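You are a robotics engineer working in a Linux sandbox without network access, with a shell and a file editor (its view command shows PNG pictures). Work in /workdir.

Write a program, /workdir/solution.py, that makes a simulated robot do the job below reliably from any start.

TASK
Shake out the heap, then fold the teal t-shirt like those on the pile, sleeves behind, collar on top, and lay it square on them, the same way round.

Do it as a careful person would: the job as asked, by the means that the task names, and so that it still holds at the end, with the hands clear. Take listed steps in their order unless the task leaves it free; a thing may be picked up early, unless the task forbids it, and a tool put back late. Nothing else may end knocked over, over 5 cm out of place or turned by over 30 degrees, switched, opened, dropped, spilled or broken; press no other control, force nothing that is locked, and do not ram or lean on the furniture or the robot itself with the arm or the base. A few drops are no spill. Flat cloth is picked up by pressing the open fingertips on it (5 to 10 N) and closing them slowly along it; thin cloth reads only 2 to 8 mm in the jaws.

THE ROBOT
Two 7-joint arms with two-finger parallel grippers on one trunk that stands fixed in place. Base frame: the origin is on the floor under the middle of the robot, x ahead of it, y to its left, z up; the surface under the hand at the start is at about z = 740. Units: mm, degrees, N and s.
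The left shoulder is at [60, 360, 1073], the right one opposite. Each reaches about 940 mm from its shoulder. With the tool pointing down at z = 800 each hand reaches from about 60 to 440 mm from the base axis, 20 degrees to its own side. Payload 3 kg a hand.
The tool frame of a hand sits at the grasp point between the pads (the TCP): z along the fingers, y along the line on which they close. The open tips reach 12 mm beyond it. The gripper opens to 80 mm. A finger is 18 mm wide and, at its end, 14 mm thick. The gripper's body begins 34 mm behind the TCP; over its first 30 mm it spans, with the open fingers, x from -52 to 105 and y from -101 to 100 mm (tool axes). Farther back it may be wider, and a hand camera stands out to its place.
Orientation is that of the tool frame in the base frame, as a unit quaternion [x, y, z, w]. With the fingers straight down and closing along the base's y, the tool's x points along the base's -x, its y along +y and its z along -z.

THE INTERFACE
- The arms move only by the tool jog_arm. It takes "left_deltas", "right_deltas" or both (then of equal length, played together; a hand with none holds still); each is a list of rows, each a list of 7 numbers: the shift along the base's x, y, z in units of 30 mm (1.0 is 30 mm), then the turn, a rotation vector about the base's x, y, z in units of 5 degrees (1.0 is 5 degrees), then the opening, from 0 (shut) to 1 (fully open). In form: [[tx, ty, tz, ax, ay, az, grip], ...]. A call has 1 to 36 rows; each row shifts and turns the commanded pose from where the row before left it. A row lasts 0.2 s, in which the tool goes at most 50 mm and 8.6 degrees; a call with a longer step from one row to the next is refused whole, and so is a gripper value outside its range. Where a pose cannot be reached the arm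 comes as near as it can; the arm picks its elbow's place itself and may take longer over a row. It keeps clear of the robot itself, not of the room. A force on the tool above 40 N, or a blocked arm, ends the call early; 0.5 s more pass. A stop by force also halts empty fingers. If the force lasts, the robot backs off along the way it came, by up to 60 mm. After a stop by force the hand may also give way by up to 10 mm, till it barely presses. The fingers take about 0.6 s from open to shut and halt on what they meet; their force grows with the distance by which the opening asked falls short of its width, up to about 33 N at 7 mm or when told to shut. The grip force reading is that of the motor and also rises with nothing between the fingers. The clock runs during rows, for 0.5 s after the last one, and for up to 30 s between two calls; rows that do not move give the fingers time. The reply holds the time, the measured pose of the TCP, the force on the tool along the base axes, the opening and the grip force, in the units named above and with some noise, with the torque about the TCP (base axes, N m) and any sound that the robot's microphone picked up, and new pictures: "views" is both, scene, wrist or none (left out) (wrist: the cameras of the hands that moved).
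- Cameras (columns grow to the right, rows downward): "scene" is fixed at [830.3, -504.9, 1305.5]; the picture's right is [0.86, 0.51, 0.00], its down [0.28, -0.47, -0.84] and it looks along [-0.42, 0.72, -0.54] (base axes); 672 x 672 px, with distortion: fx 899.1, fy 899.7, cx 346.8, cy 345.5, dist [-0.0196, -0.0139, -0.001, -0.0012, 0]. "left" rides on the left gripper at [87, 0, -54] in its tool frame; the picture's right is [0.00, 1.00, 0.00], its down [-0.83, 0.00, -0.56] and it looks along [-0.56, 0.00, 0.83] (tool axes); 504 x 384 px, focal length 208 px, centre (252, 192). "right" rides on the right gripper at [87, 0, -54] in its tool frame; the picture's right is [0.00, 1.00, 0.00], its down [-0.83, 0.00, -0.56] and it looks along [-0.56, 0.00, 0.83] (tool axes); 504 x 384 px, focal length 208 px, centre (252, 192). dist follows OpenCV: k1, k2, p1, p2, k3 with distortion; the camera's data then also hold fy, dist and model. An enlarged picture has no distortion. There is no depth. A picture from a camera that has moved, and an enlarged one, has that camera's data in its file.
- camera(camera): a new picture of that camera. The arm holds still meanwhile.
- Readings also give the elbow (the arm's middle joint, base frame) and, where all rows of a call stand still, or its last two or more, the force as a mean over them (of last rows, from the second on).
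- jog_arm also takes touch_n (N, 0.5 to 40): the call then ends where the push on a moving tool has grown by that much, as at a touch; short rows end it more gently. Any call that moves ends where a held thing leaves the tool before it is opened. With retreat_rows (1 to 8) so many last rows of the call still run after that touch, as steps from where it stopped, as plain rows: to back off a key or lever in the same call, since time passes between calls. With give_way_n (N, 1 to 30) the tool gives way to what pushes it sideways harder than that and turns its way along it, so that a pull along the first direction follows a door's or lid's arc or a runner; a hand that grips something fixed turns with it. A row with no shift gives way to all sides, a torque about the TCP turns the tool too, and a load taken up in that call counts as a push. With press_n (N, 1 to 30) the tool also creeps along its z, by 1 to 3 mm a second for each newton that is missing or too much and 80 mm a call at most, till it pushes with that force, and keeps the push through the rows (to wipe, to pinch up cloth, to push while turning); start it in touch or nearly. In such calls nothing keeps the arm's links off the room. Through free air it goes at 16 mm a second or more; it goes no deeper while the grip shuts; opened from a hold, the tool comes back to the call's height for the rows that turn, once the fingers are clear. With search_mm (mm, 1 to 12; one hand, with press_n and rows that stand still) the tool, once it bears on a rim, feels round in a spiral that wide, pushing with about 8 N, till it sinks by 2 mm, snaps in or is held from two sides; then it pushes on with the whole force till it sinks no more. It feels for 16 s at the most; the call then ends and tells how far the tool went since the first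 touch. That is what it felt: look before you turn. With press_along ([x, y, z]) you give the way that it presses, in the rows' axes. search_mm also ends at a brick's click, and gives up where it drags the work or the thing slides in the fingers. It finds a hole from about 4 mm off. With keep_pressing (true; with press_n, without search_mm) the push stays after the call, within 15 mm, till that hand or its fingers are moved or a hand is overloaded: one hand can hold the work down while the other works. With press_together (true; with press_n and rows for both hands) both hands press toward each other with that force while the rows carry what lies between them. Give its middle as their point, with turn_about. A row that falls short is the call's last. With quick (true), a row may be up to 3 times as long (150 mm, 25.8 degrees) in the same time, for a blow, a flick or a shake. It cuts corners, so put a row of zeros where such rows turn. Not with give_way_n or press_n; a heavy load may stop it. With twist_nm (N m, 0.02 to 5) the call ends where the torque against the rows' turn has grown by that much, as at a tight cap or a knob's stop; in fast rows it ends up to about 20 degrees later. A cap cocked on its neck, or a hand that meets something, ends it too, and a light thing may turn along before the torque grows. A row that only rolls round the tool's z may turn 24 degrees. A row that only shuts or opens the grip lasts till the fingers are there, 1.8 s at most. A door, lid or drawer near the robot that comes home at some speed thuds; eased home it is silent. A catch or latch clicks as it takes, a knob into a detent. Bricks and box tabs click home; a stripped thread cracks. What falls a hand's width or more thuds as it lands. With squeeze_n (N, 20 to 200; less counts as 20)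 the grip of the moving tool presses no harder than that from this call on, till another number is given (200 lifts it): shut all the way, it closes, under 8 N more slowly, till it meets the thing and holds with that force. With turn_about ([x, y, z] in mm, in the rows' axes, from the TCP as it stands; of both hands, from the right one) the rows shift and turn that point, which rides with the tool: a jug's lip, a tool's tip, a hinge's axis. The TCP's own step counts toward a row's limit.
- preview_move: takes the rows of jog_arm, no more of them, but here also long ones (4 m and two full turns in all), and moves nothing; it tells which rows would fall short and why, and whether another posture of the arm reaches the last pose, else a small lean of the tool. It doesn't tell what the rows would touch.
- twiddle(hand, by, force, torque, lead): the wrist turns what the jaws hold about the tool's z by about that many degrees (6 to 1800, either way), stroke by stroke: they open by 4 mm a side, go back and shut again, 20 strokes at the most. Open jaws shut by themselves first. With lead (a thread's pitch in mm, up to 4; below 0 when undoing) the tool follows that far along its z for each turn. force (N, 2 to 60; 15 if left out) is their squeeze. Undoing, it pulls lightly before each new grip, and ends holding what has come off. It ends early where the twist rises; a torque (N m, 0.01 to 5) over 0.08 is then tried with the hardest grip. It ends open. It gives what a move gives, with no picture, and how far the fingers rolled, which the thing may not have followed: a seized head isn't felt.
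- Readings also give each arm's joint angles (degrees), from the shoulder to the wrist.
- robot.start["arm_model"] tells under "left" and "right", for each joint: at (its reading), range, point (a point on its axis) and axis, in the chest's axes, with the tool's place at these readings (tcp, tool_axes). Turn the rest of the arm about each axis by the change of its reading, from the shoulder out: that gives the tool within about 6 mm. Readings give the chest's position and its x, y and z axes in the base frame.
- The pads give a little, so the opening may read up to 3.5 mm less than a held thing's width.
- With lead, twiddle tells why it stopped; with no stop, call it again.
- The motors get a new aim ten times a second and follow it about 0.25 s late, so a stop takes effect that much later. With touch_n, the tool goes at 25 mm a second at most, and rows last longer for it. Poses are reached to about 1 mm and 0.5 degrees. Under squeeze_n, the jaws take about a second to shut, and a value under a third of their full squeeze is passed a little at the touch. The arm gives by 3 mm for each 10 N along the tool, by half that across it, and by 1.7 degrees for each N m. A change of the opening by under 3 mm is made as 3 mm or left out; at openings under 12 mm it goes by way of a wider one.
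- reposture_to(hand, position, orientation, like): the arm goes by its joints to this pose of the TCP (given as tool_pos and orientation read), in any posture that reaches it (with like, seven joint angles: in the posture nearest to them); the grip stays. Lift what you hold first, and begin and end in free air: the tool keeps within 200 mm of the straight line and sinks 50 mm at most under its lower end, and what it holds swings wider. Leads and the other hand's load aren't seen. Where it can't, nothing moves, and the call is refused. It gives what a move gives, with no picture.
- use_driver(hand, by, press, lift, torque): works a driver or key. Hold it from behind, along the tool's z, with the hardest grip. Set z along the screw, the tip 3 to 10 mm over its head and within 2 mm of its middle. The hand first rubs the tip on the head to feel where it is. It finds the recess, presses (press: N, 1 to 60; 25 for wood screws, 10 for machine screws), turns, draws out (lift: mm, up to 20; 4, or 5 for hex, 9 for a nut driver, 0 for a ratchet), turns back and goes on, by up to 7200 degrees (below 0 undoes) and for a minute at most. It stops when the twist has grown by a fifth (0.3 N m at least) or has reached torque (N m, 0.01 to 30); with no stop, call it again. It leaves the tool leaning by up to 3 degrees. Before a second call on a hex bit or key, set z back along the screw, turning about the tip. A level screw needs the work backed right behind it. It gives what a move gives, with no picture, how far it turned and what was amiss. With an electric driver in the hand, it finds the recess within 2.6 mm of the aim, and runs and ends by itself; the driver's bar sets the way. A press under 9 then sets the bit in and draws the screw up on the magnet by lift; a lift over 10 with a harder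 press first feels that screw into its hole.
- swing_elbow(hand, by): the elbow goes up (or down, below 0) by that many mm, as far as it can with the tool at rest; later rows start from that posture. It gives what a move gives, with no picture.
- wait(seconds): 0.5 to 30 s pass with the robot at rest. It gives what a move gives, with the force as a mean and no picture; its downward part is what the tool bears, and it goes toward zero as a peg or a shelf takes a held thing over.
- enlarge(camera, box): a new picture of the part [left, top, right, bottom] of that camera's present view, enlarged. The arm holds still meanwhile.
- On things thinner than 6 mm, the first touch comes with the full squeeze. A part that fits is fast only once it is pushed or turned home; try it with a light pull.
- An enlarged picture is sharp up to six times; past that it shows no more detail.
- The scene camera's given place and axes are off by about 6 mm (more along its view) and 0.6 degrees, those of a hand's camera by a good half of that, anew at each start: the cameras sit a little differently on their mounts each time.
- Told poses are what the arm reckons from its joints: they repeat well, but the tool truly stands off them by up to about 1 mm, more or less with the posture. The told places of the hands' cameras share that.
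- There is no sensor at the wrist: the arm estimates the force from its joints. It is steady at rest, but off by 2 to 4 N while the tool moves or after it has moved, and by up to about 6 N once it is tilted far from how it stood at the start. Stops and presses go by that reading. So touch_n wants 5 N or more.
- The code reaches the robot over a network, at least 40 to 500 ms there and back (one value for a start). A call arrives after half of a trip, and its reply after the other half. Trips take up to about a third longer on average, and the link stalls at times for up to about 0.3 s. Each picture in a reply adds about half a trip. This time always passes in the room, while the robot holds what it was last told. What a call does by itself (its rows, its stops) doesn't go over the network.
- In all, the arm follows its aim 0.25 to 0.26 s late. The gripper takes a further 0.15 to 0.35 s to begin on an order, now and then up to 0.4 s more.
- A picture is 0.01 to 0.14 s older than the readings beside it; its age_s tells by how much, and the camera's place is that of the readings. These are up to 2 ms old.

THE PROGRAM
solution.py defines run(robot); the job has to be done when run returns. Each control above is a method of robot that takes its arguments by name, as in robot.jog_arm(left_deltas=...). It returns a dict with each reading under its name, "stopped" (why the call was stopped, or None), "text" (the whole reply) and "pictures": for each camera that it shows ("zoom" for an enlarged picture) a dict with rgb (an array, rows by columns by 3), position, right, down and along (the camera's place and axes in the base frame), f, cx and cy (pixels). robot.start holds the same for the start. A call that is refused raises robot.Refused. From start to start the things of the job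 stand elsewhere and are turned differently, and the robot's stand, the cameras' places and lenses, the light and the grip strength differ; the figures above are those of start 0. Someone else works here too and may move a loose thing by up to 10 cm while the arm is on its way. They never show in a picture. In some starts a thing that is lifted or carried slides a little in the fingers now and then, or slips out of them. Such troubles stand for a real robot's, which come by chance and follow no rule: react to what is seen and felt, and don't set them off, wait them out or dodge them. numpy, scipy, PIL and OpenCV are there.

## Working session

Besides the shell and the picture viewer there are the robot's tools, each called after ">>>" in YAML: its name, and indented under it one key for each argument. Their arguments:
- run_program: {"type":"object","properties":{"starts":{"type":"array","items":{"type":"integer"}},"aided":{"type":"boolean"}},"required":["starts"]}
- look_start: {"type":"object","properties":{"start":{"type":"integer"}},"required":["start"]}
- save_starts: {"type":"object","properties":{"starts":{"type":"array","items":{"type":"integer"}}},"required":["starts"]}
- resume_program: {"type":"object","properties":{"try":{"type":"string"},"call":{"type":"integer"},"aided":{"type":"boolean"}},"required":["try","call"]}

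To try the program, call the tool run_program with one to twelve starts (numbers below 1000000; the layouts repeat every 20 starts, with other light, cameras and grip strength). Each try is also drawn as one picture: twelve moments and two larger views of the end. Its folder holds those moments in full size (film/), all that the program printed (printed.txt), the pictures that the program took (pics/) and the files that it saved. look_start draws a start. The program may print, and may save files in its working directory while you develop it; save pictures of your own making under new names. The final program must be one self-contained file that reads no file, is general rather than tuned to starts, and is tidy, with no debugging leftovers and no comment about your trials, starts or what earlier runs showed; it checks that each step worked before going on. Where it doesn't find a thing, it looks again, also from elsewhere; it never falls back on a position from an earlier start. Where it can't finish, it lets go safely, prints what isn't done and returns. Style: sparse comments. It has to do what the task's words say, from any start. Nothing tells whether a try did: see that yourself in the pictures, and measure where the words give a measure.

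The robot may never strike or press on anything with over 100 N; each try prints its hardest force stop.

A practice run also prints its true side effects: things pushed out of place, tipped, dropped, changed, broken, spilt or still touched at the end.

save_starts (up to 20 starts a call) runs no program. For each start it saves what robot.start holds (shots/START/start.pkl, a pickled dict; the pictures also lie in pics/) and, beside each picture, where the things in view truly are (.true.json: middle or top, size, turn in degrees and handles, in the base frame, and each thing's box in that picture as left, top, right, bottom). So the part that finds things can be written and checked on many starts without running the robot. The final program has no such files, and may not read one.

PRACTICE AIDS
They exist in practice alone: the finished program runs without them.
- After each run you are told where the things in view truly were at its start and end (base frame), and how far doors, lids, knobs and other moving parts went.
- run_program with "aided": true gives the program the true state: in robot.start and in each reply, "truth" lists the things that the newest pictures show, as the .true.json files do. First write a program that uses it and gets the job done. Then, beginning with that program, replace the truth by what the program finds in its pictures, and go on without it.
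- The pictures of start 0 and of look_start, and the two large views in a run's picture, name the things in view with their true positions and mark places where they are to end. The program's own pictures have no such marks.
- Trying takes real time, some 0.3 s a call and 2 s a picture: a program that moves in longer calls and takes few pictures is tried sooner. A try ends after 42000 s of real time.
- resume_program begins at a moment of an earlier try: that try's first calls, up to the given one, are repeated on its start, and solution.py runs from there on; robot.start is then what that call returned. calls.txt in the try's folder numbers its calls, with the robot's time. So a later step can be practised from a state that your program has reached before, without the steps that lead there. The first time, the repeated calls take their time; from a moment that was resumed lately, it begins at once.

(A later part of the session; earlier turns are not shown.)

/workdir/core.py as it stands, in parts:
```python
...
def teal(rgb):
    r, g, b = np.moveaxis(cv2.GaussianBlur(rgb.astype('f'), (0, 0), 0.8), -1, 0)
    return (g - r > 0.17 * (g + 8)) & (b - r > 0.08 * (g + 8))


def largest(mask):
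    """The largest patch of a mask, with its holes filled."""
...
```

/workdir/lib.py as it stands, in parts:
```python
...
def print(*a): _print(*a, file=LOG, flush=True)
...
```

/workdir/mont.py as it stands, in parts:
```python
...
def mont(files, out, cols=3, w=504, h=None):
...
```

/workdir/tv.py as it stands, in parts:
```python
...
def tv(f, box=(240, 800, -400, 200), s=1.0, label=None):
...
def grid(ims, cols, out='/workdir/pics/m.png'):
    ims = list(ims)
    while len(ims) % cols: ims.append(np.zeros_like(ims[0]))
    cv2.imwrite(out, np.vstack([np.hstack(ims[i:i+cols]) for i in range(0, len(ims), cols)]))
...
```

>>> run_program:
  starts: [20,21,22,23,24,25,27,29,32,34,36,37]
  aided: true

```text
start 20: the program ran to its end; ended at 257 s after 110 calls; force stops 7, the hardest at 59 N; side effects: none; picture: runs/021_start20/film.png
truly, at the start (base frame, mm): teal t-shirt middle [487.0, -159.0, 772.0], its own corners (two of the hem, then the upper outer ends) [[566.0, -155.0, 741.0], [494.0, -163.0, 741.0], [438.0, -61.0, 741.0], [542.0, -236.0, 741.0]], the middle of its top edge [403.0, -137.0, 745.0], 20% lying open; folded orange t-shirt middle [461.0, -568.0, 779.0], turned -74.0 degrees; folded yellow t-shirt middle [465.0, -560.0, 758.0], turned -76.0 degrees; beige laundry board middle [465.0, -562.0, 744.0], turned -75.0 degrees
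truly, at the end (base frame, mm): teal t-shirt middle [455.0, -104.0, 747.0], its own corners (two of the hem, then the upper outer ends) [[565.0, -100.0, 751.0], [411.0, 117.0, 742.0], [638.0, 19.0, 741.0], [389.0, -328.0, 753.0]], the middle of its top edge [563.0, -226.0, 742.0], 59% lying open; folded orange t-shirt middle [461.0, -568.0, 779.0], turned -74.0 degrees; folded yellow t-shirt middle [465.0, -560.0, 758.0], turned -76.0 degrees; beige laundry board middle [465.0, -562.0, 744.0], turned -75.0 degrees

start 21: the program ran to its end; ended at 210 s after 101 calls; force stops 0; side effects: none; picture: runs/021_start21/film.png
truly, at the start (base frame, mm): teal t-shirt middle [487.0, -159.0, 772.0], its own corners (two of the hem, then the upper outer ends) [[566.0, -154.0, 741.0], [494.0, -163.0, 741.0], [438.0, -61.0, 741.0], [542.0, -236.0, 741.0]], the middle of its top edge [403.0, -137.0, 745.0], 20% lying open; folded orange t-shirt middle [453.0, -556.0, 779.0], turned -82.0 degrees; folded yellow t-shirt middle [458.0, -549.0, 758.0], turned -85.0 degrees; beige laundry board middle [458.0, -551.0, 744.0], turned -83.0 degrees
truly, at the end (base frame, mm): teal t-shirt middle [469.0, -553.0, 805.0], its own corners (two of the hem, then the upper outer ends) [[552.0, -497.0, 796.0], [537.0, -563.0, 791.0], [582.0, -630.0, 755.0], [565.0, -457.0, 757.0]], the middle of its top edge [544.0, -545.0, 792.0], 27% lying open; folded orange t-shirt middle [453.0, -556.0, 779.0], turned -82.0 degrees; folded yellow t-shirt middle [458.0, -549.0, 758.0], turned -85.0 degrees; beige laundry board middle [458.0, -551.0, 744.0], turned -83.0 degrees

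start 22: the program ran to its end; ended at 248 s after 114 calls; force stops 0; side effects: none; picture: runs/021_start22/film.png
truly, at the start (base frame, mm): teal t-shirt middle [493.0, -141.0, 772.0], its own corners (two of the hem, then the upper outer ends) [[414.0, -145.0, 741.0], [486.0, -137.0, 741.0], [542.0, -239.0, 741.0], [438.0, -64.0, 741.0]], the middle of its top edge [577.0, -163.0, 745.0], 20% lying open; folded orange t-shirt middle [464.0, -533.0, 779.0], turned -104.0 degrees; folded yellow t-shirt middle [471.0, -528.0, 758.0], turned -107.0 degrees; beige laundry board middle [470.0, -530.0, 744.0], turned -106.0 degrees
truly, at the end (base frame, mm): teal t-shirt middle [489.0, -537.0, 806.0], its own corners (two of the hem, then the upper outer ends) [[527.0, -508.0, 791.0], [500.0, -568.0, 791.0], [601.0, -629.0, 755.0], [571.0, -460.0, 788.0]], the middle of its top edge [515.0, -557.0, 791.0], 31% lying open; folded orange t-shirt middle [464.0, -533.0, 779.0], turned -104.0 degrees; folded yellow t-shirt middle [471.0, -528.0, 758.0], turned -107.0 degrees; beige laundry board middle [470.0, -530.0, 744.0], turned -106.0 degrees

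start 23: the program ran to its end; ended at 289 s after 113 calls; force stops 0; side effects: none; picture: runs/021_start23/film.png
truly, at the start (base frame, mm): teal t-shirt middle [493.0, -141.0, 772.0], its own corners (two of the hem, then the upper outer ends) [[414.0, -145.0, 741.0], [486.0, -137.0, 741.0], [542.0, -239.0, 741.0], [438.0, -64.0, 741.0]], the middle of its top edge [577.0, -163.0, 745.0], 20% lying open
truly, at the end (base frame, mm): teal t-shirt middle [467.0, -495.0, 797.0], its own corners (two of the hem, then the upper outer ends) [[533.0, -450.0, 770.0], [527.0, -538.0, 774.0], [562.0, -589.0, 751.0], [555.0, -378.0, 762.0]], the middle of its top edge [550.0, -510.0, 750.0], 31% lying open; folded orange t-shirt middle [368.0, -495.0, 779.0], turned -91.0 degrees; folded yellow t-shirt middle [433.0, -488.0, 758.0], turned -95.0 degrees; beige laundry board middle [432.0, -490.0, 744.0], turned -94.0 degrees

start 24: the program ran to its end; ended at 246 s after 102 calls; force stops 0; side effects: none; picture: runs/021_start24/film.png
truly, at the start (base frame, mm): teal t-shirt middle [487.0, -159.0, 772.0], its own corners (two of the hem, then the upper outer ends) [[566.0, -154.0, 741.0], [494.0, -163.0, 741.0], [438.0, -61.0, 741.0], [542.0, -236.0, 741.0]], the middle of its top edge [403.0, -137.0, 745.0], 20% lying open
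truly, at the end (base frame, mm): teal t-shirt middle [460.0, -613.0, 807.0], its own corners (two of the hem, then the upper outer ends) [[517.0, -620.0, 793.0], [497.0, -603.0, 791.0], [544.0, -724.0, 779.0], [574.0, -576.0, 779.0]], the middle of its top edge [531.0, -647.0, 791.0], 27% lying open; folded orange t-shirt middle [446.0, -605.0, 779.0], turned -105.0 degrees; folded yellow t-shirt middle [453.0, -601.0, 758.0], turned -108.0 degrees; beige laundry board middle [452.0, -602.0, 744.0], turned -107.0 degrees

start 25: the program ran to its end; ended at 392 s after 168 calls; force stops 0; side effects: none; picture: runs/021_start25/film.png
truly, at the start (base frame, mm): teal t-shirt middle [493.0, -141.0, 772.0], its own corners (two of the hem, then the upper outer ends) [[414.0, -145.0, 741.0], [486.0, -137.0, 741.0], [542.0, -239.0, 741.0], [438.0, -64.0, 741.0]], the middle of its top edge [577.0, -163.0, 745.0], 20% lying open; folded orange t-shirt middle [468.0, -445.0, 779.0], turned -95.0 degrees; folded yellow t-shirt middle [474.0, -440.0, 758.0], turned -97.0 degrees; beige laundry board middle [473.0, -441.0, 744.0], turned -96.0 degrees
truly, at the end (base frame, mm): teal t-shirt middle [435.0, -134.0, 750.0], its own corners (two of the hem, then the upper outer ends) [[531.0, -46.0, 754.0], [356.0, 108.0, 747.0], [596.0, -89.0, 745.0], [501.0, -301.0, 760.0]], the middle of its top edge [455.0, -277.0, 755.0], 49% lying open; folded orange t-shirt middle [468.0, -446.0, 779.0], turned -95.0 degrees; folded yellow t-shirt middle [474.0, -440.0, 758.0], turned -97.0 degrees; beige laundry board middle [474.0, -442.0, 744.0], turned -96.0 degrees

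start 27: the program ran to its end; ended at 353 s after 161 calls; force stops 1, the hardest at 40 N; side effects: none; picture: runs/021_start27/film.png
truly, at the start (base frame, mm): teal t-shirt middle [487.0, -159.0, 772.0], its own corners (two of the hem, then the upper outer ends) [[566.0, -155.0, 741.0], [494.0, -163.0, 741.0], [438.0, -61.0, 741.0], [542.0, -236.0, 741.0]], the middle of its top edge [403.0, -137.0, 745.0], 20% lying open; folded orange t-shirt middle [463.0, -486.0, 779.0], turned -113.0 degrees; folded yellow t-shirt middle [471.0, -482.0, 758.0], turned -116.0 degrees; beige laundry board middle [470.0, -484.0, 744.0], turned -114.0 degrees
truly, at the end (base frame, mm): teal t-shirt middle [473.0, -489.0, 805.0], its own corners (two of the hem, then the upper outer ends) [[593.0, -426.0, 780.0], [516.0, -537.0, 791.0], [553.0, -612.0, 763.0], [509.0, -479.0, 799.0]], the middle of its top edge [539.0, -536.0, 796.0], 29% lying open; folded orange t-shirt middle [463.0, -486.0, 779.0], turned -113.0 degrees; folded yellow t-shirt middle [471.0, -482.0, 758.0], turned -116.0 degrees; beige laundry board middle [470.0, -484.0, 744.0], turned -114.0 degrees

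start 29: the program ran to its end; ended at 457 s after 189 calls; force stops 0; side effects: none; picture: runs/021_start29/film.png
truly, at the start (base frame, mm): teal t-shirt middle [493.0, -141.0, 772.0], its own corners (two of the hem, then the upper outer ends) [[414.0, -145.0, 741.0], [486.0, -137.0, 741.0], [542.0, -239.0, 741.0], [438.0, -64.0, 741.0]], the middle of its top edge [577.0, -163.0, 745.0], 20% lying open; folded orange t-shirt middle [467.0, -484.0, 779.0], turned -101.0 degrees; folded yellow t-shirt middle [473.0, -479.0, 758.0], turned -104.0 degrees; beige laundry board middle [473.0, -481.0, 744.0], turned -103.0 degrees
truly, at the end (base frame, mm): teal t-shirt middle [451.0, -106.0, 745.0], its own corners (two of the hem, then the upper outer ends) [[369.0, 150.0, 715.0], [507.0, -71.0, 741.0], [364.0, -339.0, 764.0], [654.0, -3.0, 741.0]], the middle of its top edge [559.0, -245.0, 742.0], 70% lying open; folded orange t-shirt middle [467.0, -484.0, 779.0], turned -101.0 degrees; folded yellow t-shirt middle [473.0, -479.0, 758.0], turned -104.0 degrees; beige laundry board middle [473.0, -481.0, 744.0], turned -103.0 degrees

start 32: the program ran to its end; ended at 440 s after 180 calls; force stops 0; side effects: none; picture: runs/021_start32/film.png
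truly, at the start (base frame, mm): teal t-shirt middle [493.0, -141.0, 772.0], its own corners (two of the hem, then the upper outer ends) [[414.0, -145.0, 741.0], [486.0, -137.0, 741.0], [542.0, -239.0, 741.0], [438.0, -64.0, 741.0]], the middle of its top edge [577.0, -163.0, 745.0], 20% lying open
truly, at the end (base frame, mm): teal t-shirt middle [514.0, -124.0, 746.0], its own corners (two of the hem, then the upper outer ends) [[740.0, -52.0, 755.0], [740.0, -259.0, 753.0], [422.0, -263.0, 747.0], [387.0, -48.0, 749.0]], the middle of its top edge [316.0, -99.0, 742.0], 76% lying open; folded yellow t-shirt middle [439.0, -527.0, 758.0], turned -90.0 degrees; beige laundry board middle [439.0, -529.0, 744.0], turned -89.0 degrees

start 34: the program ran to its end; ended at 295 s after 124 calls; force stops 0; side effects: none; picture: runs/021_start34/film.png
truly, at the start (base frame, mm): teal t-shirt middle [493.0, -141.0, 772.0], its own corners (two of the hem, then the upper outer ends) [[414.0, -145.0, 741.0], [486.0, -137.0, 741.0], [542.0, -239.0, 741.0], [438.0, -64.0, 741.0]], the middle of its top edge [577.0, -163.0, 745.0], 20% lying open; folded orange t-shirt middle [470.0, -547.0, 779.0], turned -67.0 degrees
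truly, at the end (base frame, mm): teal t-shirt middle [489.0, -537.0, 809.0], its own corners (two of the hem, then the upper outer ends) [[522.0, -462.0, 795.0], [506.0, -560.0, 791.0], [609.0, -562.0, 749.0], [500.0, -450.0, 791.0]], the middle of its top edge [530.0, -523.0, 791.0], 28% lying open; folded orange t-shirt middle [469.0, -548.0, 779.0], turned -67.0 degrees; folded yellow t-shirt middle [472.0, -540.0, 758.0], turned -70.0 degrees; beige laundry board middle [473.0, -541.0, 744.0], turned -68.0 degrees

start 36: the program ran to its end; ended at 293 s after 113 calls; force stops 0; side effects: none; picture: runs/021_start36/film.png
truly, at the start (base frame, mm): teal t-shirt middle [493.0, -141.0, 772.0], its own corners (two of the hem, then the upper outer ends) [[414.0, -145.0, 741.0], [486.0, -137.0, 741.0], [542.0, -239.0, 741.0], [438.0, -64.0, 741.0]], the middle of its top edge [577.0, -163.0, 745.0], 20% lying open; folded orange t-shirt middle [454.0, -467.0, 779.0], turned -91.0 degrees; folded yellow t-shirt middle [460.0, -461.0, 758.0], turned -94.0 degrees; beige laundry board middle [459.0, -462.0, 744.0], turned -92.0 degrees; mixer tap leaflet middle [994.0, 430.0, 873.0], turned -90.0 degrees
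truly, at the end (base frame, mm): teal t-shirt middle [486.0, -466.0, 806.0], its own corners (two of the hem, then the upper outer ends) [[568.0, -423.0, 790.0], [561.0, -493.0, 791.0], [593.0, -529.0, 765.0], [575.0, -380.0, 769.0]], the middle of its top edge [572.0, -440.0, 787.0], 26% lying open; folded orange t-shirt middle [454.0, -467.0, 779.0], turned -91.0 degrees; folded yellow t-shirt middle [460.0, -461.0, 758.0], turned -94.0 degrees; beige laundry board middle [459.0, -462.0, 744.0], turned -92.0 degrees

start 37: the program ran to its end; ended at 260 s after 111 calls; force stops 0; side effects: none; picture: runs/021_start37/film.png
truly, at the start (base frame, mm): teal t-shirt middle [493.0, -141.0, 772.0], its own corners (two of the hem, then the upper outer ends) [[414.0, -145.0, 741.0], [486.0, -137.0, 741.0], [542.0, -239.0, 741.0], [438.0, -64.0, 741.0]], the middle of its top edge [577.0, -163.0, 745.0], 20% lying open
truly, at the end (base frame, mm): teal t-shirt middle [482.0, -602.0, 809.0], its own corners (two of the hem, then the upper outer ends) [[524.0, -570.0, 791.0], [495.0, -649.0, 791.0], [575.0, -672.0, 793.0], [571.0, -508.0, 756.0]], the middle of its top edge [518.0, -600.0, 791.0], 29% lying open; folded orange t-shirt middle [468.0, -611.0, 779.0], turned -89.0 degrees; folded yellow t-shirt middle [474.0, -605.0, 758.0], turned -92.0 degrees; beige laundry board middle [473.0, -606.0, 744.0], turned -90.0 degrees
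```

```bash
cd /workdir; for s in 20 21 22 23 24 25 27 29 32 34 36 37; do echo "--- $s"; grep '^==' runs/021_start$s/log.txt | sed 's/^== //; s/ o=.* up=/ up=/; s/True/T/g; s/False/F/g; s/ area//; s/the //g' | grep -v '^pile' | cut -c1-70 | tr '\n' ';'; echo; done
cat > sheet.py <<'EOF'
import sys, glob
from tv import *
run=sys.argv[1]; starts=sys.argv[2].split(','); n=int(sys.argv[3]); sc=float(sys.argv[4]); ims=[]
for s in starts:
    fs=sorted(glob.glob(f'runs/{run}_start{s}/top*.png'))[:n]
    for k in range(n):
        ims.append(tv(fs[k],(240,800,-420,160),sc,f'{s}:{k}') if k<len(fs) else np.zeros_like(ims[0]))
grid(ims,n)
EOF
python3 sheet.py 021 20,21,22,23,24,25 9 0.36
```

```text
--- 20
top00 30 fit inf up=0 fold 90 -280 F F F;hang [601. -70. 798.];top01 88 fit 0.065 up=-37 fold 126 137 F F T;TROUBLE move stopped: stopped in row 5 (right hand): force on tool pas;top02 88 fit 0.065 up=-38 fold 127 137 F F T;TROUBLE right hand caught no cloth;top03 88 fit 0.066 up=-38 fold 127 136 F F T;TROUBLE move stopped: stopped in row 5 (right hand): force on tool pas;top04 88 fit 0.067 up=-38 fold 127 135 F F T;TROUBLE move stopped: stopped in row 2 (right hand): force on tool pas;top05 88 fit 0.067 up=-38 fold 127 135 F F T;TROUBLE move stopped: stopped in row 3 (right hand): force on tool pas;top06 88 fit 0.067 up=-38 fold 127 135 F F T;TROUBLE move stopped: stopped in row 6 (right hand): force on tool pas;top07 88 fit 0.067 up=-39 fold 127 136 F F T;TROUBLE move stopped: stopped in row 4 (right hand): force on tool pas;top08 88 fit 0.067 up=-39 fold 127 136 F F T;TROUBLE move stopped: stopped in row 3 (right hand): force on tool pas;
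--- 21
top00 30 fit inf up=0 fold 90 -280 F F F;hang [546. -70. 823.];top01 107 fit 0.040 up=-179 fold -89 -313 F T T;front F;top02 144 fit 0.025 up=0 fold 90 -280 T T T;front F;top03 119 fit 0.017 up=0 fold 1 -100;top04 88 209.7 431.2;top05 43 207.5 225.0;variant 0;top06 39 off -0 7 turn -3 192.1 230.6;
--- 22
top00 28 fit inf up=0 fold 90 -280 F F F;hang [530. -70. 845.];top01 88 fit 0.072 up=-46 fold 135 113 F F T;top02 94 fit 0.080 up=170 fold -80 -283 F T T;front F;top03 142 fit 0.035 up=0 fold 90 -280 T T T;front F;top04 112 fit 0.032 up=1 fold -1 -99;top05 83 200.6 427.5;top06 41 196.5 223.9;variant 1;top07 42 off -1 25 turn 1 203.4 248.2;
--- 23
top00 29 fit inf up=0 fold 90 -280 F F F;hang [448. -70. 804.];top01 94 fit 0.055 up=-41 fold 131 115 F F T;top02 96 fit 0.071 up=164 fold -79 -283 F T T;front F;top03 143 fit 0.034 up=0 fold 90 -280 T T T;front F;top04 115 fit 0.027 up=0 fold 0 -97;top05 84 202.1 428.4;top06 41 197.1 220.4;variant 2;top07 40 off -3 32 turn 5 206.7 245.6;
--- 24
top00 29 fit inf up=0 fold 90 -280 F F F;hang [496. -70. 860.];top01 101 fit 0.050 up=169 fold -75 -286 F T T;front F;top02 141 fit 0.032 up=0 fold 90 -280 T T T;front F;top03 114 fit 0.026 up=1 fold 0 -96;top04 80 195.0 424.8;top05 41 195.1 220.8;variant 0;top06 36 off -0 5 turn -3 169.5 237.8;
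--- 25
top00 29 fit inf up=0 fold 90 -280 F F F;hang [544. -70. 847.];top01 93 fit 0.051 up=-43 fold 129 118 F F T;top02 110 fit 0.044 up=179 fold -89 -324 F T T;front F;top03 141 fit 0.031 up=0 fold 90 -280 T T T;front F;top04 117 fit 0.026 up=0 fold 1 -93;top05 89 210.8 432.3;TROUBLE right hand caught no cloth;top06 87 213.8 420.1;top07 87 fit 0.074 up=-87 fold -92 -215 F F F;TROUBLE right hand caught no cloth;top08 89 fit 0.076 up=-86 fold -92 -216 F F F;hang [501. -70. 791.];top09 75 fit 0.107 up=49 fold 39 139 F F F;TROUBLE right hand caught no cloth;top10 75 fit 0.106 up=49 fold 38 137 F F F;TROUBLE right hand caught no cloth;top11 76 fit 0.101 up=48 fold 39 138 F F F;hang [442. -70. 889.];limit;
--- 27
top00 30 fit inf up=0 fold 90 -280 F F F;hang [544. -70. 820.];top01 108 fit 0.036 up=179 fold -89 -313 F T T;front F;top02 131 fit 0.057 up=3 fold 85 19 F F T;top03 88 fit 0.115 up=-165 fold -99 -281 F F F;TROUBLE move stopped: stopped in row 7 (right hand): force on tool pas;top04 88 fit 0.112 up=-165 fold -98 -280 F F F;hang [504. -70. 859.];top05 100 fit 0.023 up=178 fold -93 -283 F T T;front F;top06 143 fit 0.024 up=0 fold 90 -280 T T T;front F;top07 116 fit 0.021 up=0 fold 0 -99;top08 87 206.0 430.0;top09 43 204.3 225.3;variant 0;top10 40 off -3 12 turn -4 203.2 228.7;
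--- 29
top00 29 fit inf up=0 fold 90 -280 F F F;hang [493. -70. 787.];top01 91 fit 0.061 up=-41 fold 131 120 F F T;top02 98 fit 0.084 up=174 fold -85 -298 F T T;front F;top03 134 fit 0.045 up=1 fold 88 19 F F T;top04 93 fit 0.094 up=-165 fold -97 -283 F F T;top05 91 fit 0.114 up=-164 fold -97 -282 F F F;hang [552. -70. 821.];top06 106 fit 0.041 up=-176 fold -92 -314 F T T;front F;top07 135 fit 0.060 up=7 fold 90 -280 T T T;front F;top08 118 fit 0.054 up=7 fold 4 -85;top09 87 203.5 434.8;top10 47 227.1 228.1;top11 47 fit inf up=0 fold 90 -280 F F F;hang [500. -70. 925.];hang [495. -70. 782.];limit;
--- 32
top00 29 fit inf up=0 fold 90 -280 F F F;TROUBLE right hand caught no cloth;top01 29 fit inf up=0 fold 90 -280 F F F;hang [503. -70. 831.];top02 105 fit 0.042 up=179 fold -86 -312 F T T;front F;top03 142 fit 0.030 up=0 fold 90 -280 T T T;front T;top04 142 fit 0.025 up=179 fold 90 -280 T T T;front F;TROUBLE left hand fell short;top05 114 fit 0.021 up=179 fold 179 -95 F F F;hang [482. -70. 823.];top06 83 fit 0.075 up=112 fold -23 -101 F F T;top07 118 fit 0.088 up=90 fold 86 55 F F F;hang [577. -70. 815.];top08 89 fit 0.081 up=44 fold 44 113 F F T;top09 106 fit 0.031 up=-175 fold -94 -312 F T T;front T;top10 143 fit 0.025 up=179 fold 90 -280 T T T;front F;limit;
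--- 34
top00 29 fit inf up=0 fold 90 -280 F F F;hang [545. -70. 849.];top01 96 fit 0.056 up=-43 fold 131 111 F F T;TROUBLE right hand caught no cloth;top02 95 fit 0.047 up=-44 fold 131 111 F F T;top03 105 fit 0.078 up=176 fold -88 -316 F T T;front F;top04 140 fit 0.043 up=-1 fold 90 -280 T T T;front F;top05 113 fit 0.025 up=-1 fold 3 -82;top06 82 198.6 426.8;top07 42 203.6 222.7;variant 1;top08 40 off -8 20 turn 6 190.4 239.9;
--- 36
top00 29 fit inf up=0 fold 90 -280 F F F;hang [469. -70. 792.];top01 91 fit 0.049 up=-43 fold 131 117 F F T;top02 95 fit 0.076 up=169 fold -81 -282 F T T;front F;top03 144 fit 0.025 up=0 fold 90 -280 T T T;front F;top04 114 fit 0.017 up=0 fold 0 -96;top05 79 189.0 428.3;top06 39 186.0 221.8;variant 0;top07 34 off -2 17 turn 1 161.0 238.6;
--- 37
top00 28 fit inf up=0 fold 90 -280 F F F;hang [531. -70. 777.];top01 92 fit 0.046 up=-42 fold 131 120 F F T;top02 103 fit 0.064 up=176 fold -87 -309 F T T;front F;top03 140 fit 0.043 up=0 fold 90 -280 T T T;front F;top04 119 fit 0.026 up=2 fold 2 -93;top05 84 201.7 430.0;top06 42 204.3 221.6;variant 1;top07 39 off -4 12 turn 3 186.7 234.6;
```

View /workdir/pics/m.png

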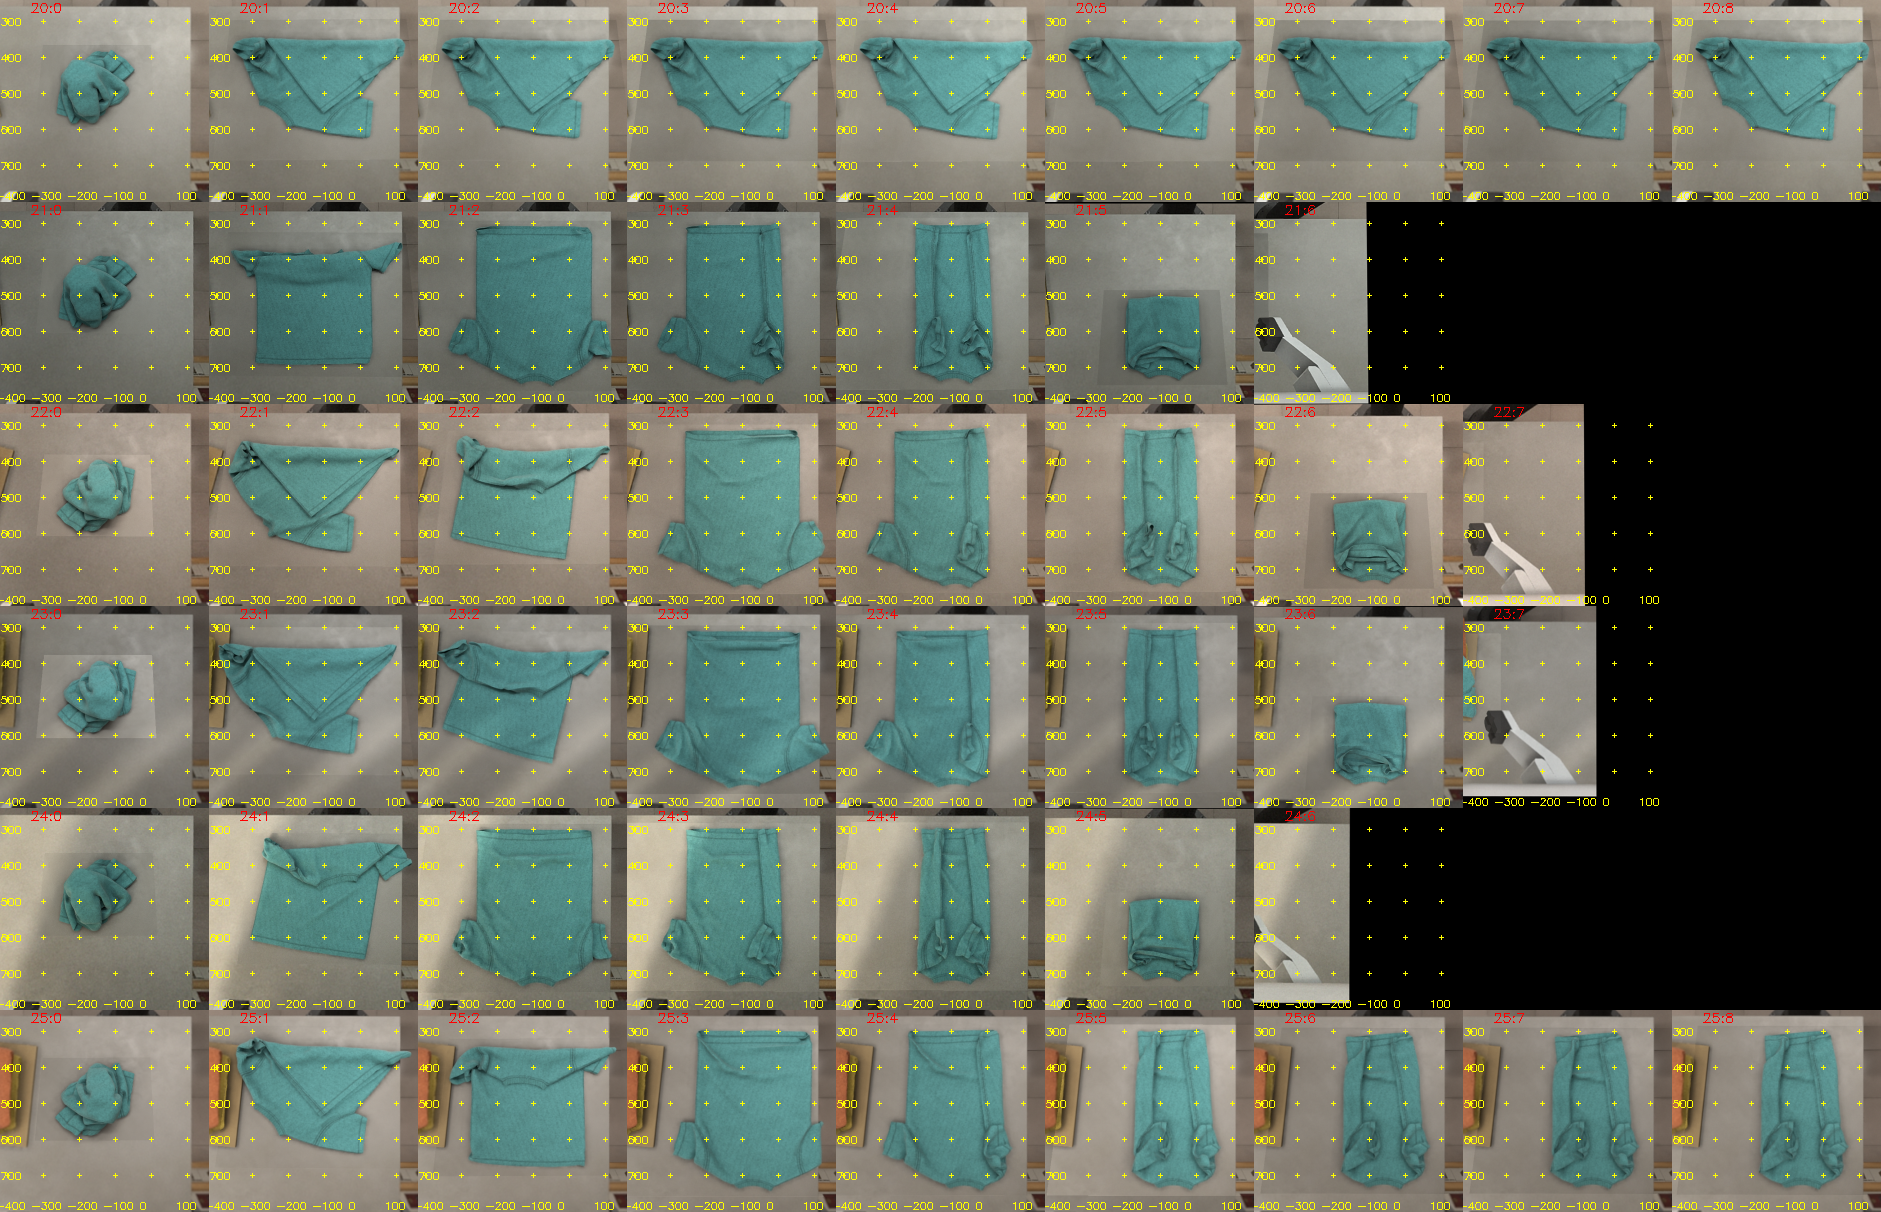

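```bash
cd /workdir && cat > fin.py <<'EOF'
import sys, glob, re
from tv import *
run=sys.argv[1]; starts=sys.argv[2].split(','); sc=float(sys.argv[3]); rows=[[],[],[]]
for s in starts:
    d=f'runs/{run}_start{s}/'; L=open(d+'log.txt').read(); fs=sorted(glob.glob(d+'top*.png'))
    px,py=map(lambda v:int(float(v)),re.findall(r'== pile (\S+) (\S+)',L)[-1])
    k=int(re.findall(r'== top(\d+) area \d+ off',L)[-1])
    for r,f,h in ((0,fs[k-2],460),(1,fs[k-1],260)):
        import core
        im=cv2.imread(f); m=core.largest(core.teal(im[...,::-1])); x,y=np.argwhere(m).mean(0).astype(int)+(200,-800)
        rows[r].append(tv(f,(x-h//2,x+h//2,y-135,y+135),sc,s))
    rows[2].append(tv(fs[k],(px-160,px+160,py-135,py+135),sc,s))
cv2.imwrite('pics/m.png',np.vstack([np.hstack(r) for r in rows]))
EOF
python3 fin.py 021 21,24,27,36,22,34,37,23 0.88
```

```text
(no output)
```

View /workdir/pics/m.png

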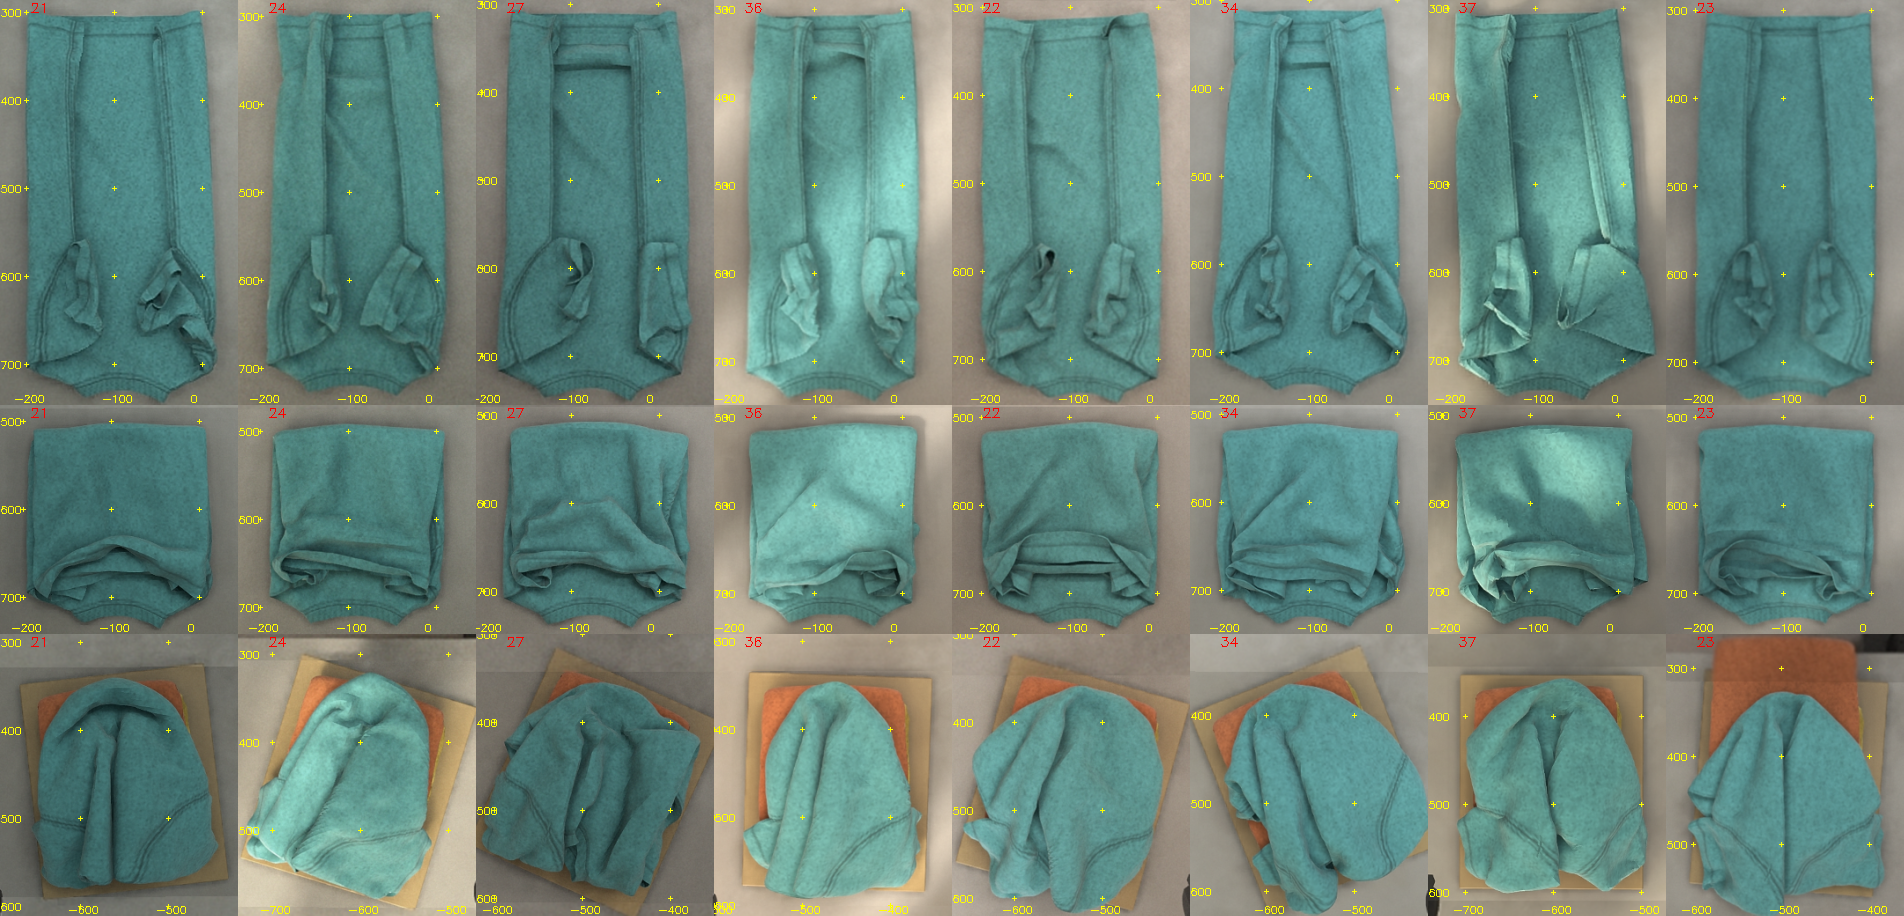

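```bash
cd /workdir && tail -28 runs/021_start23/log.txt | cut -c1-170; python3 - <<'EOF'
import glob,mont
fs=sorted(glob.glob('runs/021_start23/pics/*_right.png'))[-7:]
print(fs[0]); mont.mont(fs+['runs/021_start23/film/'+sorted(__import__('os').listdir('runs/021_start23/film'))[-2]],'pics/m.png',4,440)
EOF
```

```text
89 fold_length.let_go jog_ t=241(192) |685 -24 834 F3 w27.6 q21,68 |684 -170 834 F2 w28.4 q-21,90
90 fold_length jog_ t=243(2) |604 86 944 F3 w27.6 q25,105 |602 -281 944 F2 w28.4 q-29,114
91 look.home jog_ t=246(2) |560 300 1080 F1 w79.6 q12,126 |581 -99 1157 F2 w80.0 q-35,79
92 home.reposture repo t=249(1) |559 300 1080 F1 w79.6 q12,126 |582 -100 1158 F1 w80.0 q2,79
93 view.picture came T (702 -135 756) (700 -56 770) (634 -48 755) (633 -139 752) (736 -99 743) 0.3 top 790.0
94 view.enlarged enla
== top06 area 41 197.1 220.4
95 stack jog_ t=254(3) |559 300 1080 F1 w79.6 q12,126 |518 -96 958 F2 w59.0 q8,137
96 stack came T (702 -135 756) (700 -56 770) (634 -48 755) (633 -139 752) (736 -99 743) 0.3 top 790.0
97 stack.pinch jog_ t=255(1) |559 300 1080 F2 w79.6 q12,126 |519 -98 883 F2 w59.0 q7,138
98 stack.pinch jog_ t=258(2) |559 300 1080 F2 w79.6 q12,126 |519 -96 777 F3 w59.0 q-3,134
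99 stack.pinch jog_ t=260(7) |559 300 1080 F1 w79.6 q12,126 |520 -96 770 F3 w59.0 q-4,134
100 stack.pinch jog_ t=262(49) |559 300 1080 F1 w79.6 q12,126 |549 -97 766 F2 w3.2 q-1,129
101 stack jog_ t=266(110) |559 300 1080 F1 w79.6 q12,126 |628 -98 1070 F2 w3.2 q18,101
102 stack came T (659 -151 844) (669 -67 850) (638 -17 825) (579 -181 834) (666 -106 821) 0.15 top 1070.0
== variant 2
103 stack jog_ t=273(139) |560 300 1080 F2 w79.6 q12,126 |645 -505 1064 F2 w3.2 q-6,120
104 stack came T (618 -475 832) (603 -537 843) (646 -572 808) (649 -415 821) (622 -501 813) 0.14 top 1063.0
105 stack jog_ t=276(53) |560 300 1080 F2 w79.6 q12,126 |545 -501 899 F2 w3.2 q-5,146
106 stack came T (632 -471 742) (590 -537 743) (637 -567 745) (655 -414 748) (636 -504 744) 0.22 top 899.0
107 stack jog_ t=280(111) |560 300 1080 F2 w79.6 q12,126 |336 -493 828 F3 w3.2 q17,174
108 stack came T (532 -450 770) (527 -537 775) (562 -588 751) (553 -379 764) (552 -510 752) 0.31 top 833.0
109 stack jog_ t=284(57) |559 300 1080 F2 w79.6 q12,126 |336 -494 937 F2 w48.2 q54,170
110 stack came T (533 -450 770) (527 -538 774) (562 -589 751) (555 -378 762) (550 -510 750) 0.31 top 835.0
111 inspect jog_ t=288(2) |559 301 1080 F1 w79.6 q12,126 |464 -496 1077 F2 w80.0 q69,116
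112 view.picture came T (533 -450 770) (527 -538 774) (562 -589 751) (555 -378 762) (550 -510 750) 0.31 top 835.0
113 view.enlarged enla
== top07 area 40 off -3 32 turn 5 206.7 245.6
runs/021_start23/pics/126_right.png
```

View /workdir/pics/m.png

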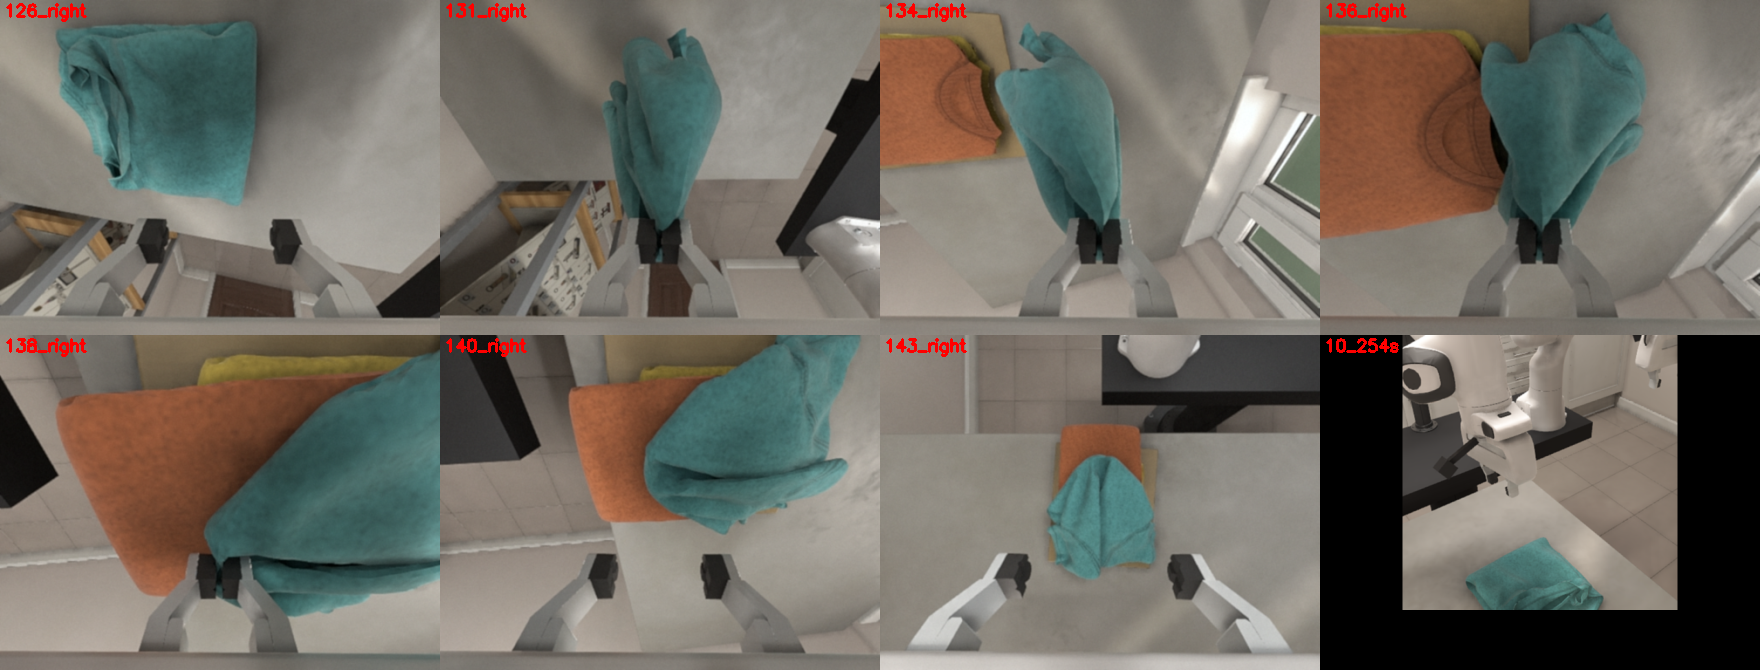

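```bash
cd /workdir && for s in 21 24 27 36 22 34 37; do grep 'stack.pinch' runs/021_start$s/log.txt | tail -2 | sed 's/.*|//' | tr '\n' ';'; echo " $s"; done; echo; grep -B3 -m2 TROUBLE runs/021_start20/log.txt | cut -c1-200; grep -B3 -m1 TROUBLE runs/021_start27/log.txt | cut -c1-200;  grep -B3 'TROUBLE.*short' runs/021_start32/log.txt | cut -c1-300; grep -B3 -m2 TROUBLE runs/021_start25/log.txt | cut -c1-200; python3 sheet.py 021 27,29,32 11 0.29
```

```text
514 -94 762 F2 w60.0 q-3,134;543 -93 760 F4 w4.8 q0,129; 21
505 -89 762 F1 w60.6 q-4,134;534 -89 757 F6 w8.3 q-2,129; 24
521 -69 761 F2 w58.9 q-9,131 stops so far: 1, the hardest at 40 N;550 -69 759 F5 w4.0 q-7,127 stops so far: 1, the hardest at 40 N; 27
521 -79 764 F1 w60.1 q-3,131;549 -79 761 F4 w4.0 q-0,126; 36
520 -99 764 F1 w59.6 q-2,133;549 -99 759 F2 w3.6 q0,128; 22
524 -101 762 F1 w60.1 q-3,133;553 -102 756 F4 w3.5 q-1,128; 34
524 -87 762 F1 w61.6 q-8,133;553 -85 759 F3 w4.7 q-7,128; 37

34 spread.pinch jog_ t=75(8) |607 14 767 F1 w39.8 q26,102 |368 -337 767 F1 w40.1 q-1,169
35 spread.pinch jog_ t=77(24) |607 14 756 F2 w39.8 q26,101 |368 -337 756 F2 w40.1 q-1,168
36 spread.pinch jog_ t=81(95) |606 12 755 F3 w10.3 q25,101 |370 -335 752 F3 w11.8 q-1,167 STOPPED stopped in row 5 (right hand): the force on the tool passed its limit at 56 N (the readings are from a
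== TROUBLE move stopped: stopped in row 5 (right hand): the force on the tool passed its limit at 56 N (the readings are from after the stop); the commanded pose is now the measured one
--
44 spread.pinch jog_ t=100(13) |608 15 767 F1 w39.6 q26,101 |368 -336 767 F0 w39.6 q2,169 stops so far: 1, the hardest at 56 N
45 spread.pinch jog_ t=102(28) |608 15 755 F4 w39.6 q26,101 |368 -335 761 F2 w39.6 q2,168 stops so far: 1, the hardest at 56 N
46 spread.pinch jog_ t=105(84) |607 12 755 F8 w3.8 q25,100 |370 -332 752 F7 w0.0 q2,167 stops so far: 1, the hardest at 56 N
== TROUBLE the right hand caught no cloth
62 hang.pinch jog_ t=139(4) |519 290 915 F2 w80.0 q10,140 |374 -250 773 F2 w40.0 q3,165
63 hang.pinch jog_ t=141(20) |519 290 915 F2 w80.0 q10,140 |374 -250 759 F3 w40.0 q-0,164
64 hang.pinch jog_ t=145(97) |519 290 915 F2 w80.0 q10,140 |376 -246 752 F3 w6.1 q-2,163 STOPPED stopped in row 7 (right hand): the force on the tool passed its limit at 40 N (the readings are from af
== TROUBLE move stopped: stopped in row 7 (right hand): the force on the tool passed its limit at 40 N (the readings are from after the stop); the commanded pose is now the measured one
79 fold_side.carry_over jog_ t=180(101) |735 -49 763 F0 w2.6 q2,46 |417 -45 771 F2 w3.0 q-2,140
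80 fold_side.let_go jog_ t=182(54) |735 -62 814 F1 w27.8 q2,45 |416 -59 822 F1 w28.1 q-3,143
81 fold_side jog_ t=184(11) |734 -61 994 F1 w27.8 q1,30 |416 -60 822 F1 w28.1 q-3,143 left hand out of reach, approached as far as the arm can: row 5 (row 5: the arm is stretched; short by 20.0 mm and 0.0 degrees)
== TROUBLE the left hand fell short
85 fold_length.pinch jog_ t=200(11) |308 5 766 F1 w49.5 q20,152 |313 -142 766 F2 w49.9 q-0,155
86 fold_length.pinch jog_ t=201(34) |309 4 760 F3 w49.5 q19,152 |313 -141 762 F1 w49.9 q-0,154
87 fold_length.pinch jog_ t=203(50) |332 3 757 F9 w5.1 q18,149 |336 -140 758 F3 w0.0 q-2,152
== TROUBLE the right hand caught no cloth
--
96 hang.pinch jog_ t=220(1) |520 291 915 F1 w80.0 q2,140 |328 -150 773 F3 w40.0 q-2,164
97 hang.pinch jog_ t=222(8) |520 291 915 F1 w80.0 q2,140 |328 -150 765 F2 w40.0 q-1,163
98 hang.pinch jog_ t=230(152) |520 291 915 F1 w80.0 q2,140 |331 -148 756 F7 w0.0 q1,162
== TROUBLE the right hand caught no cloth
```

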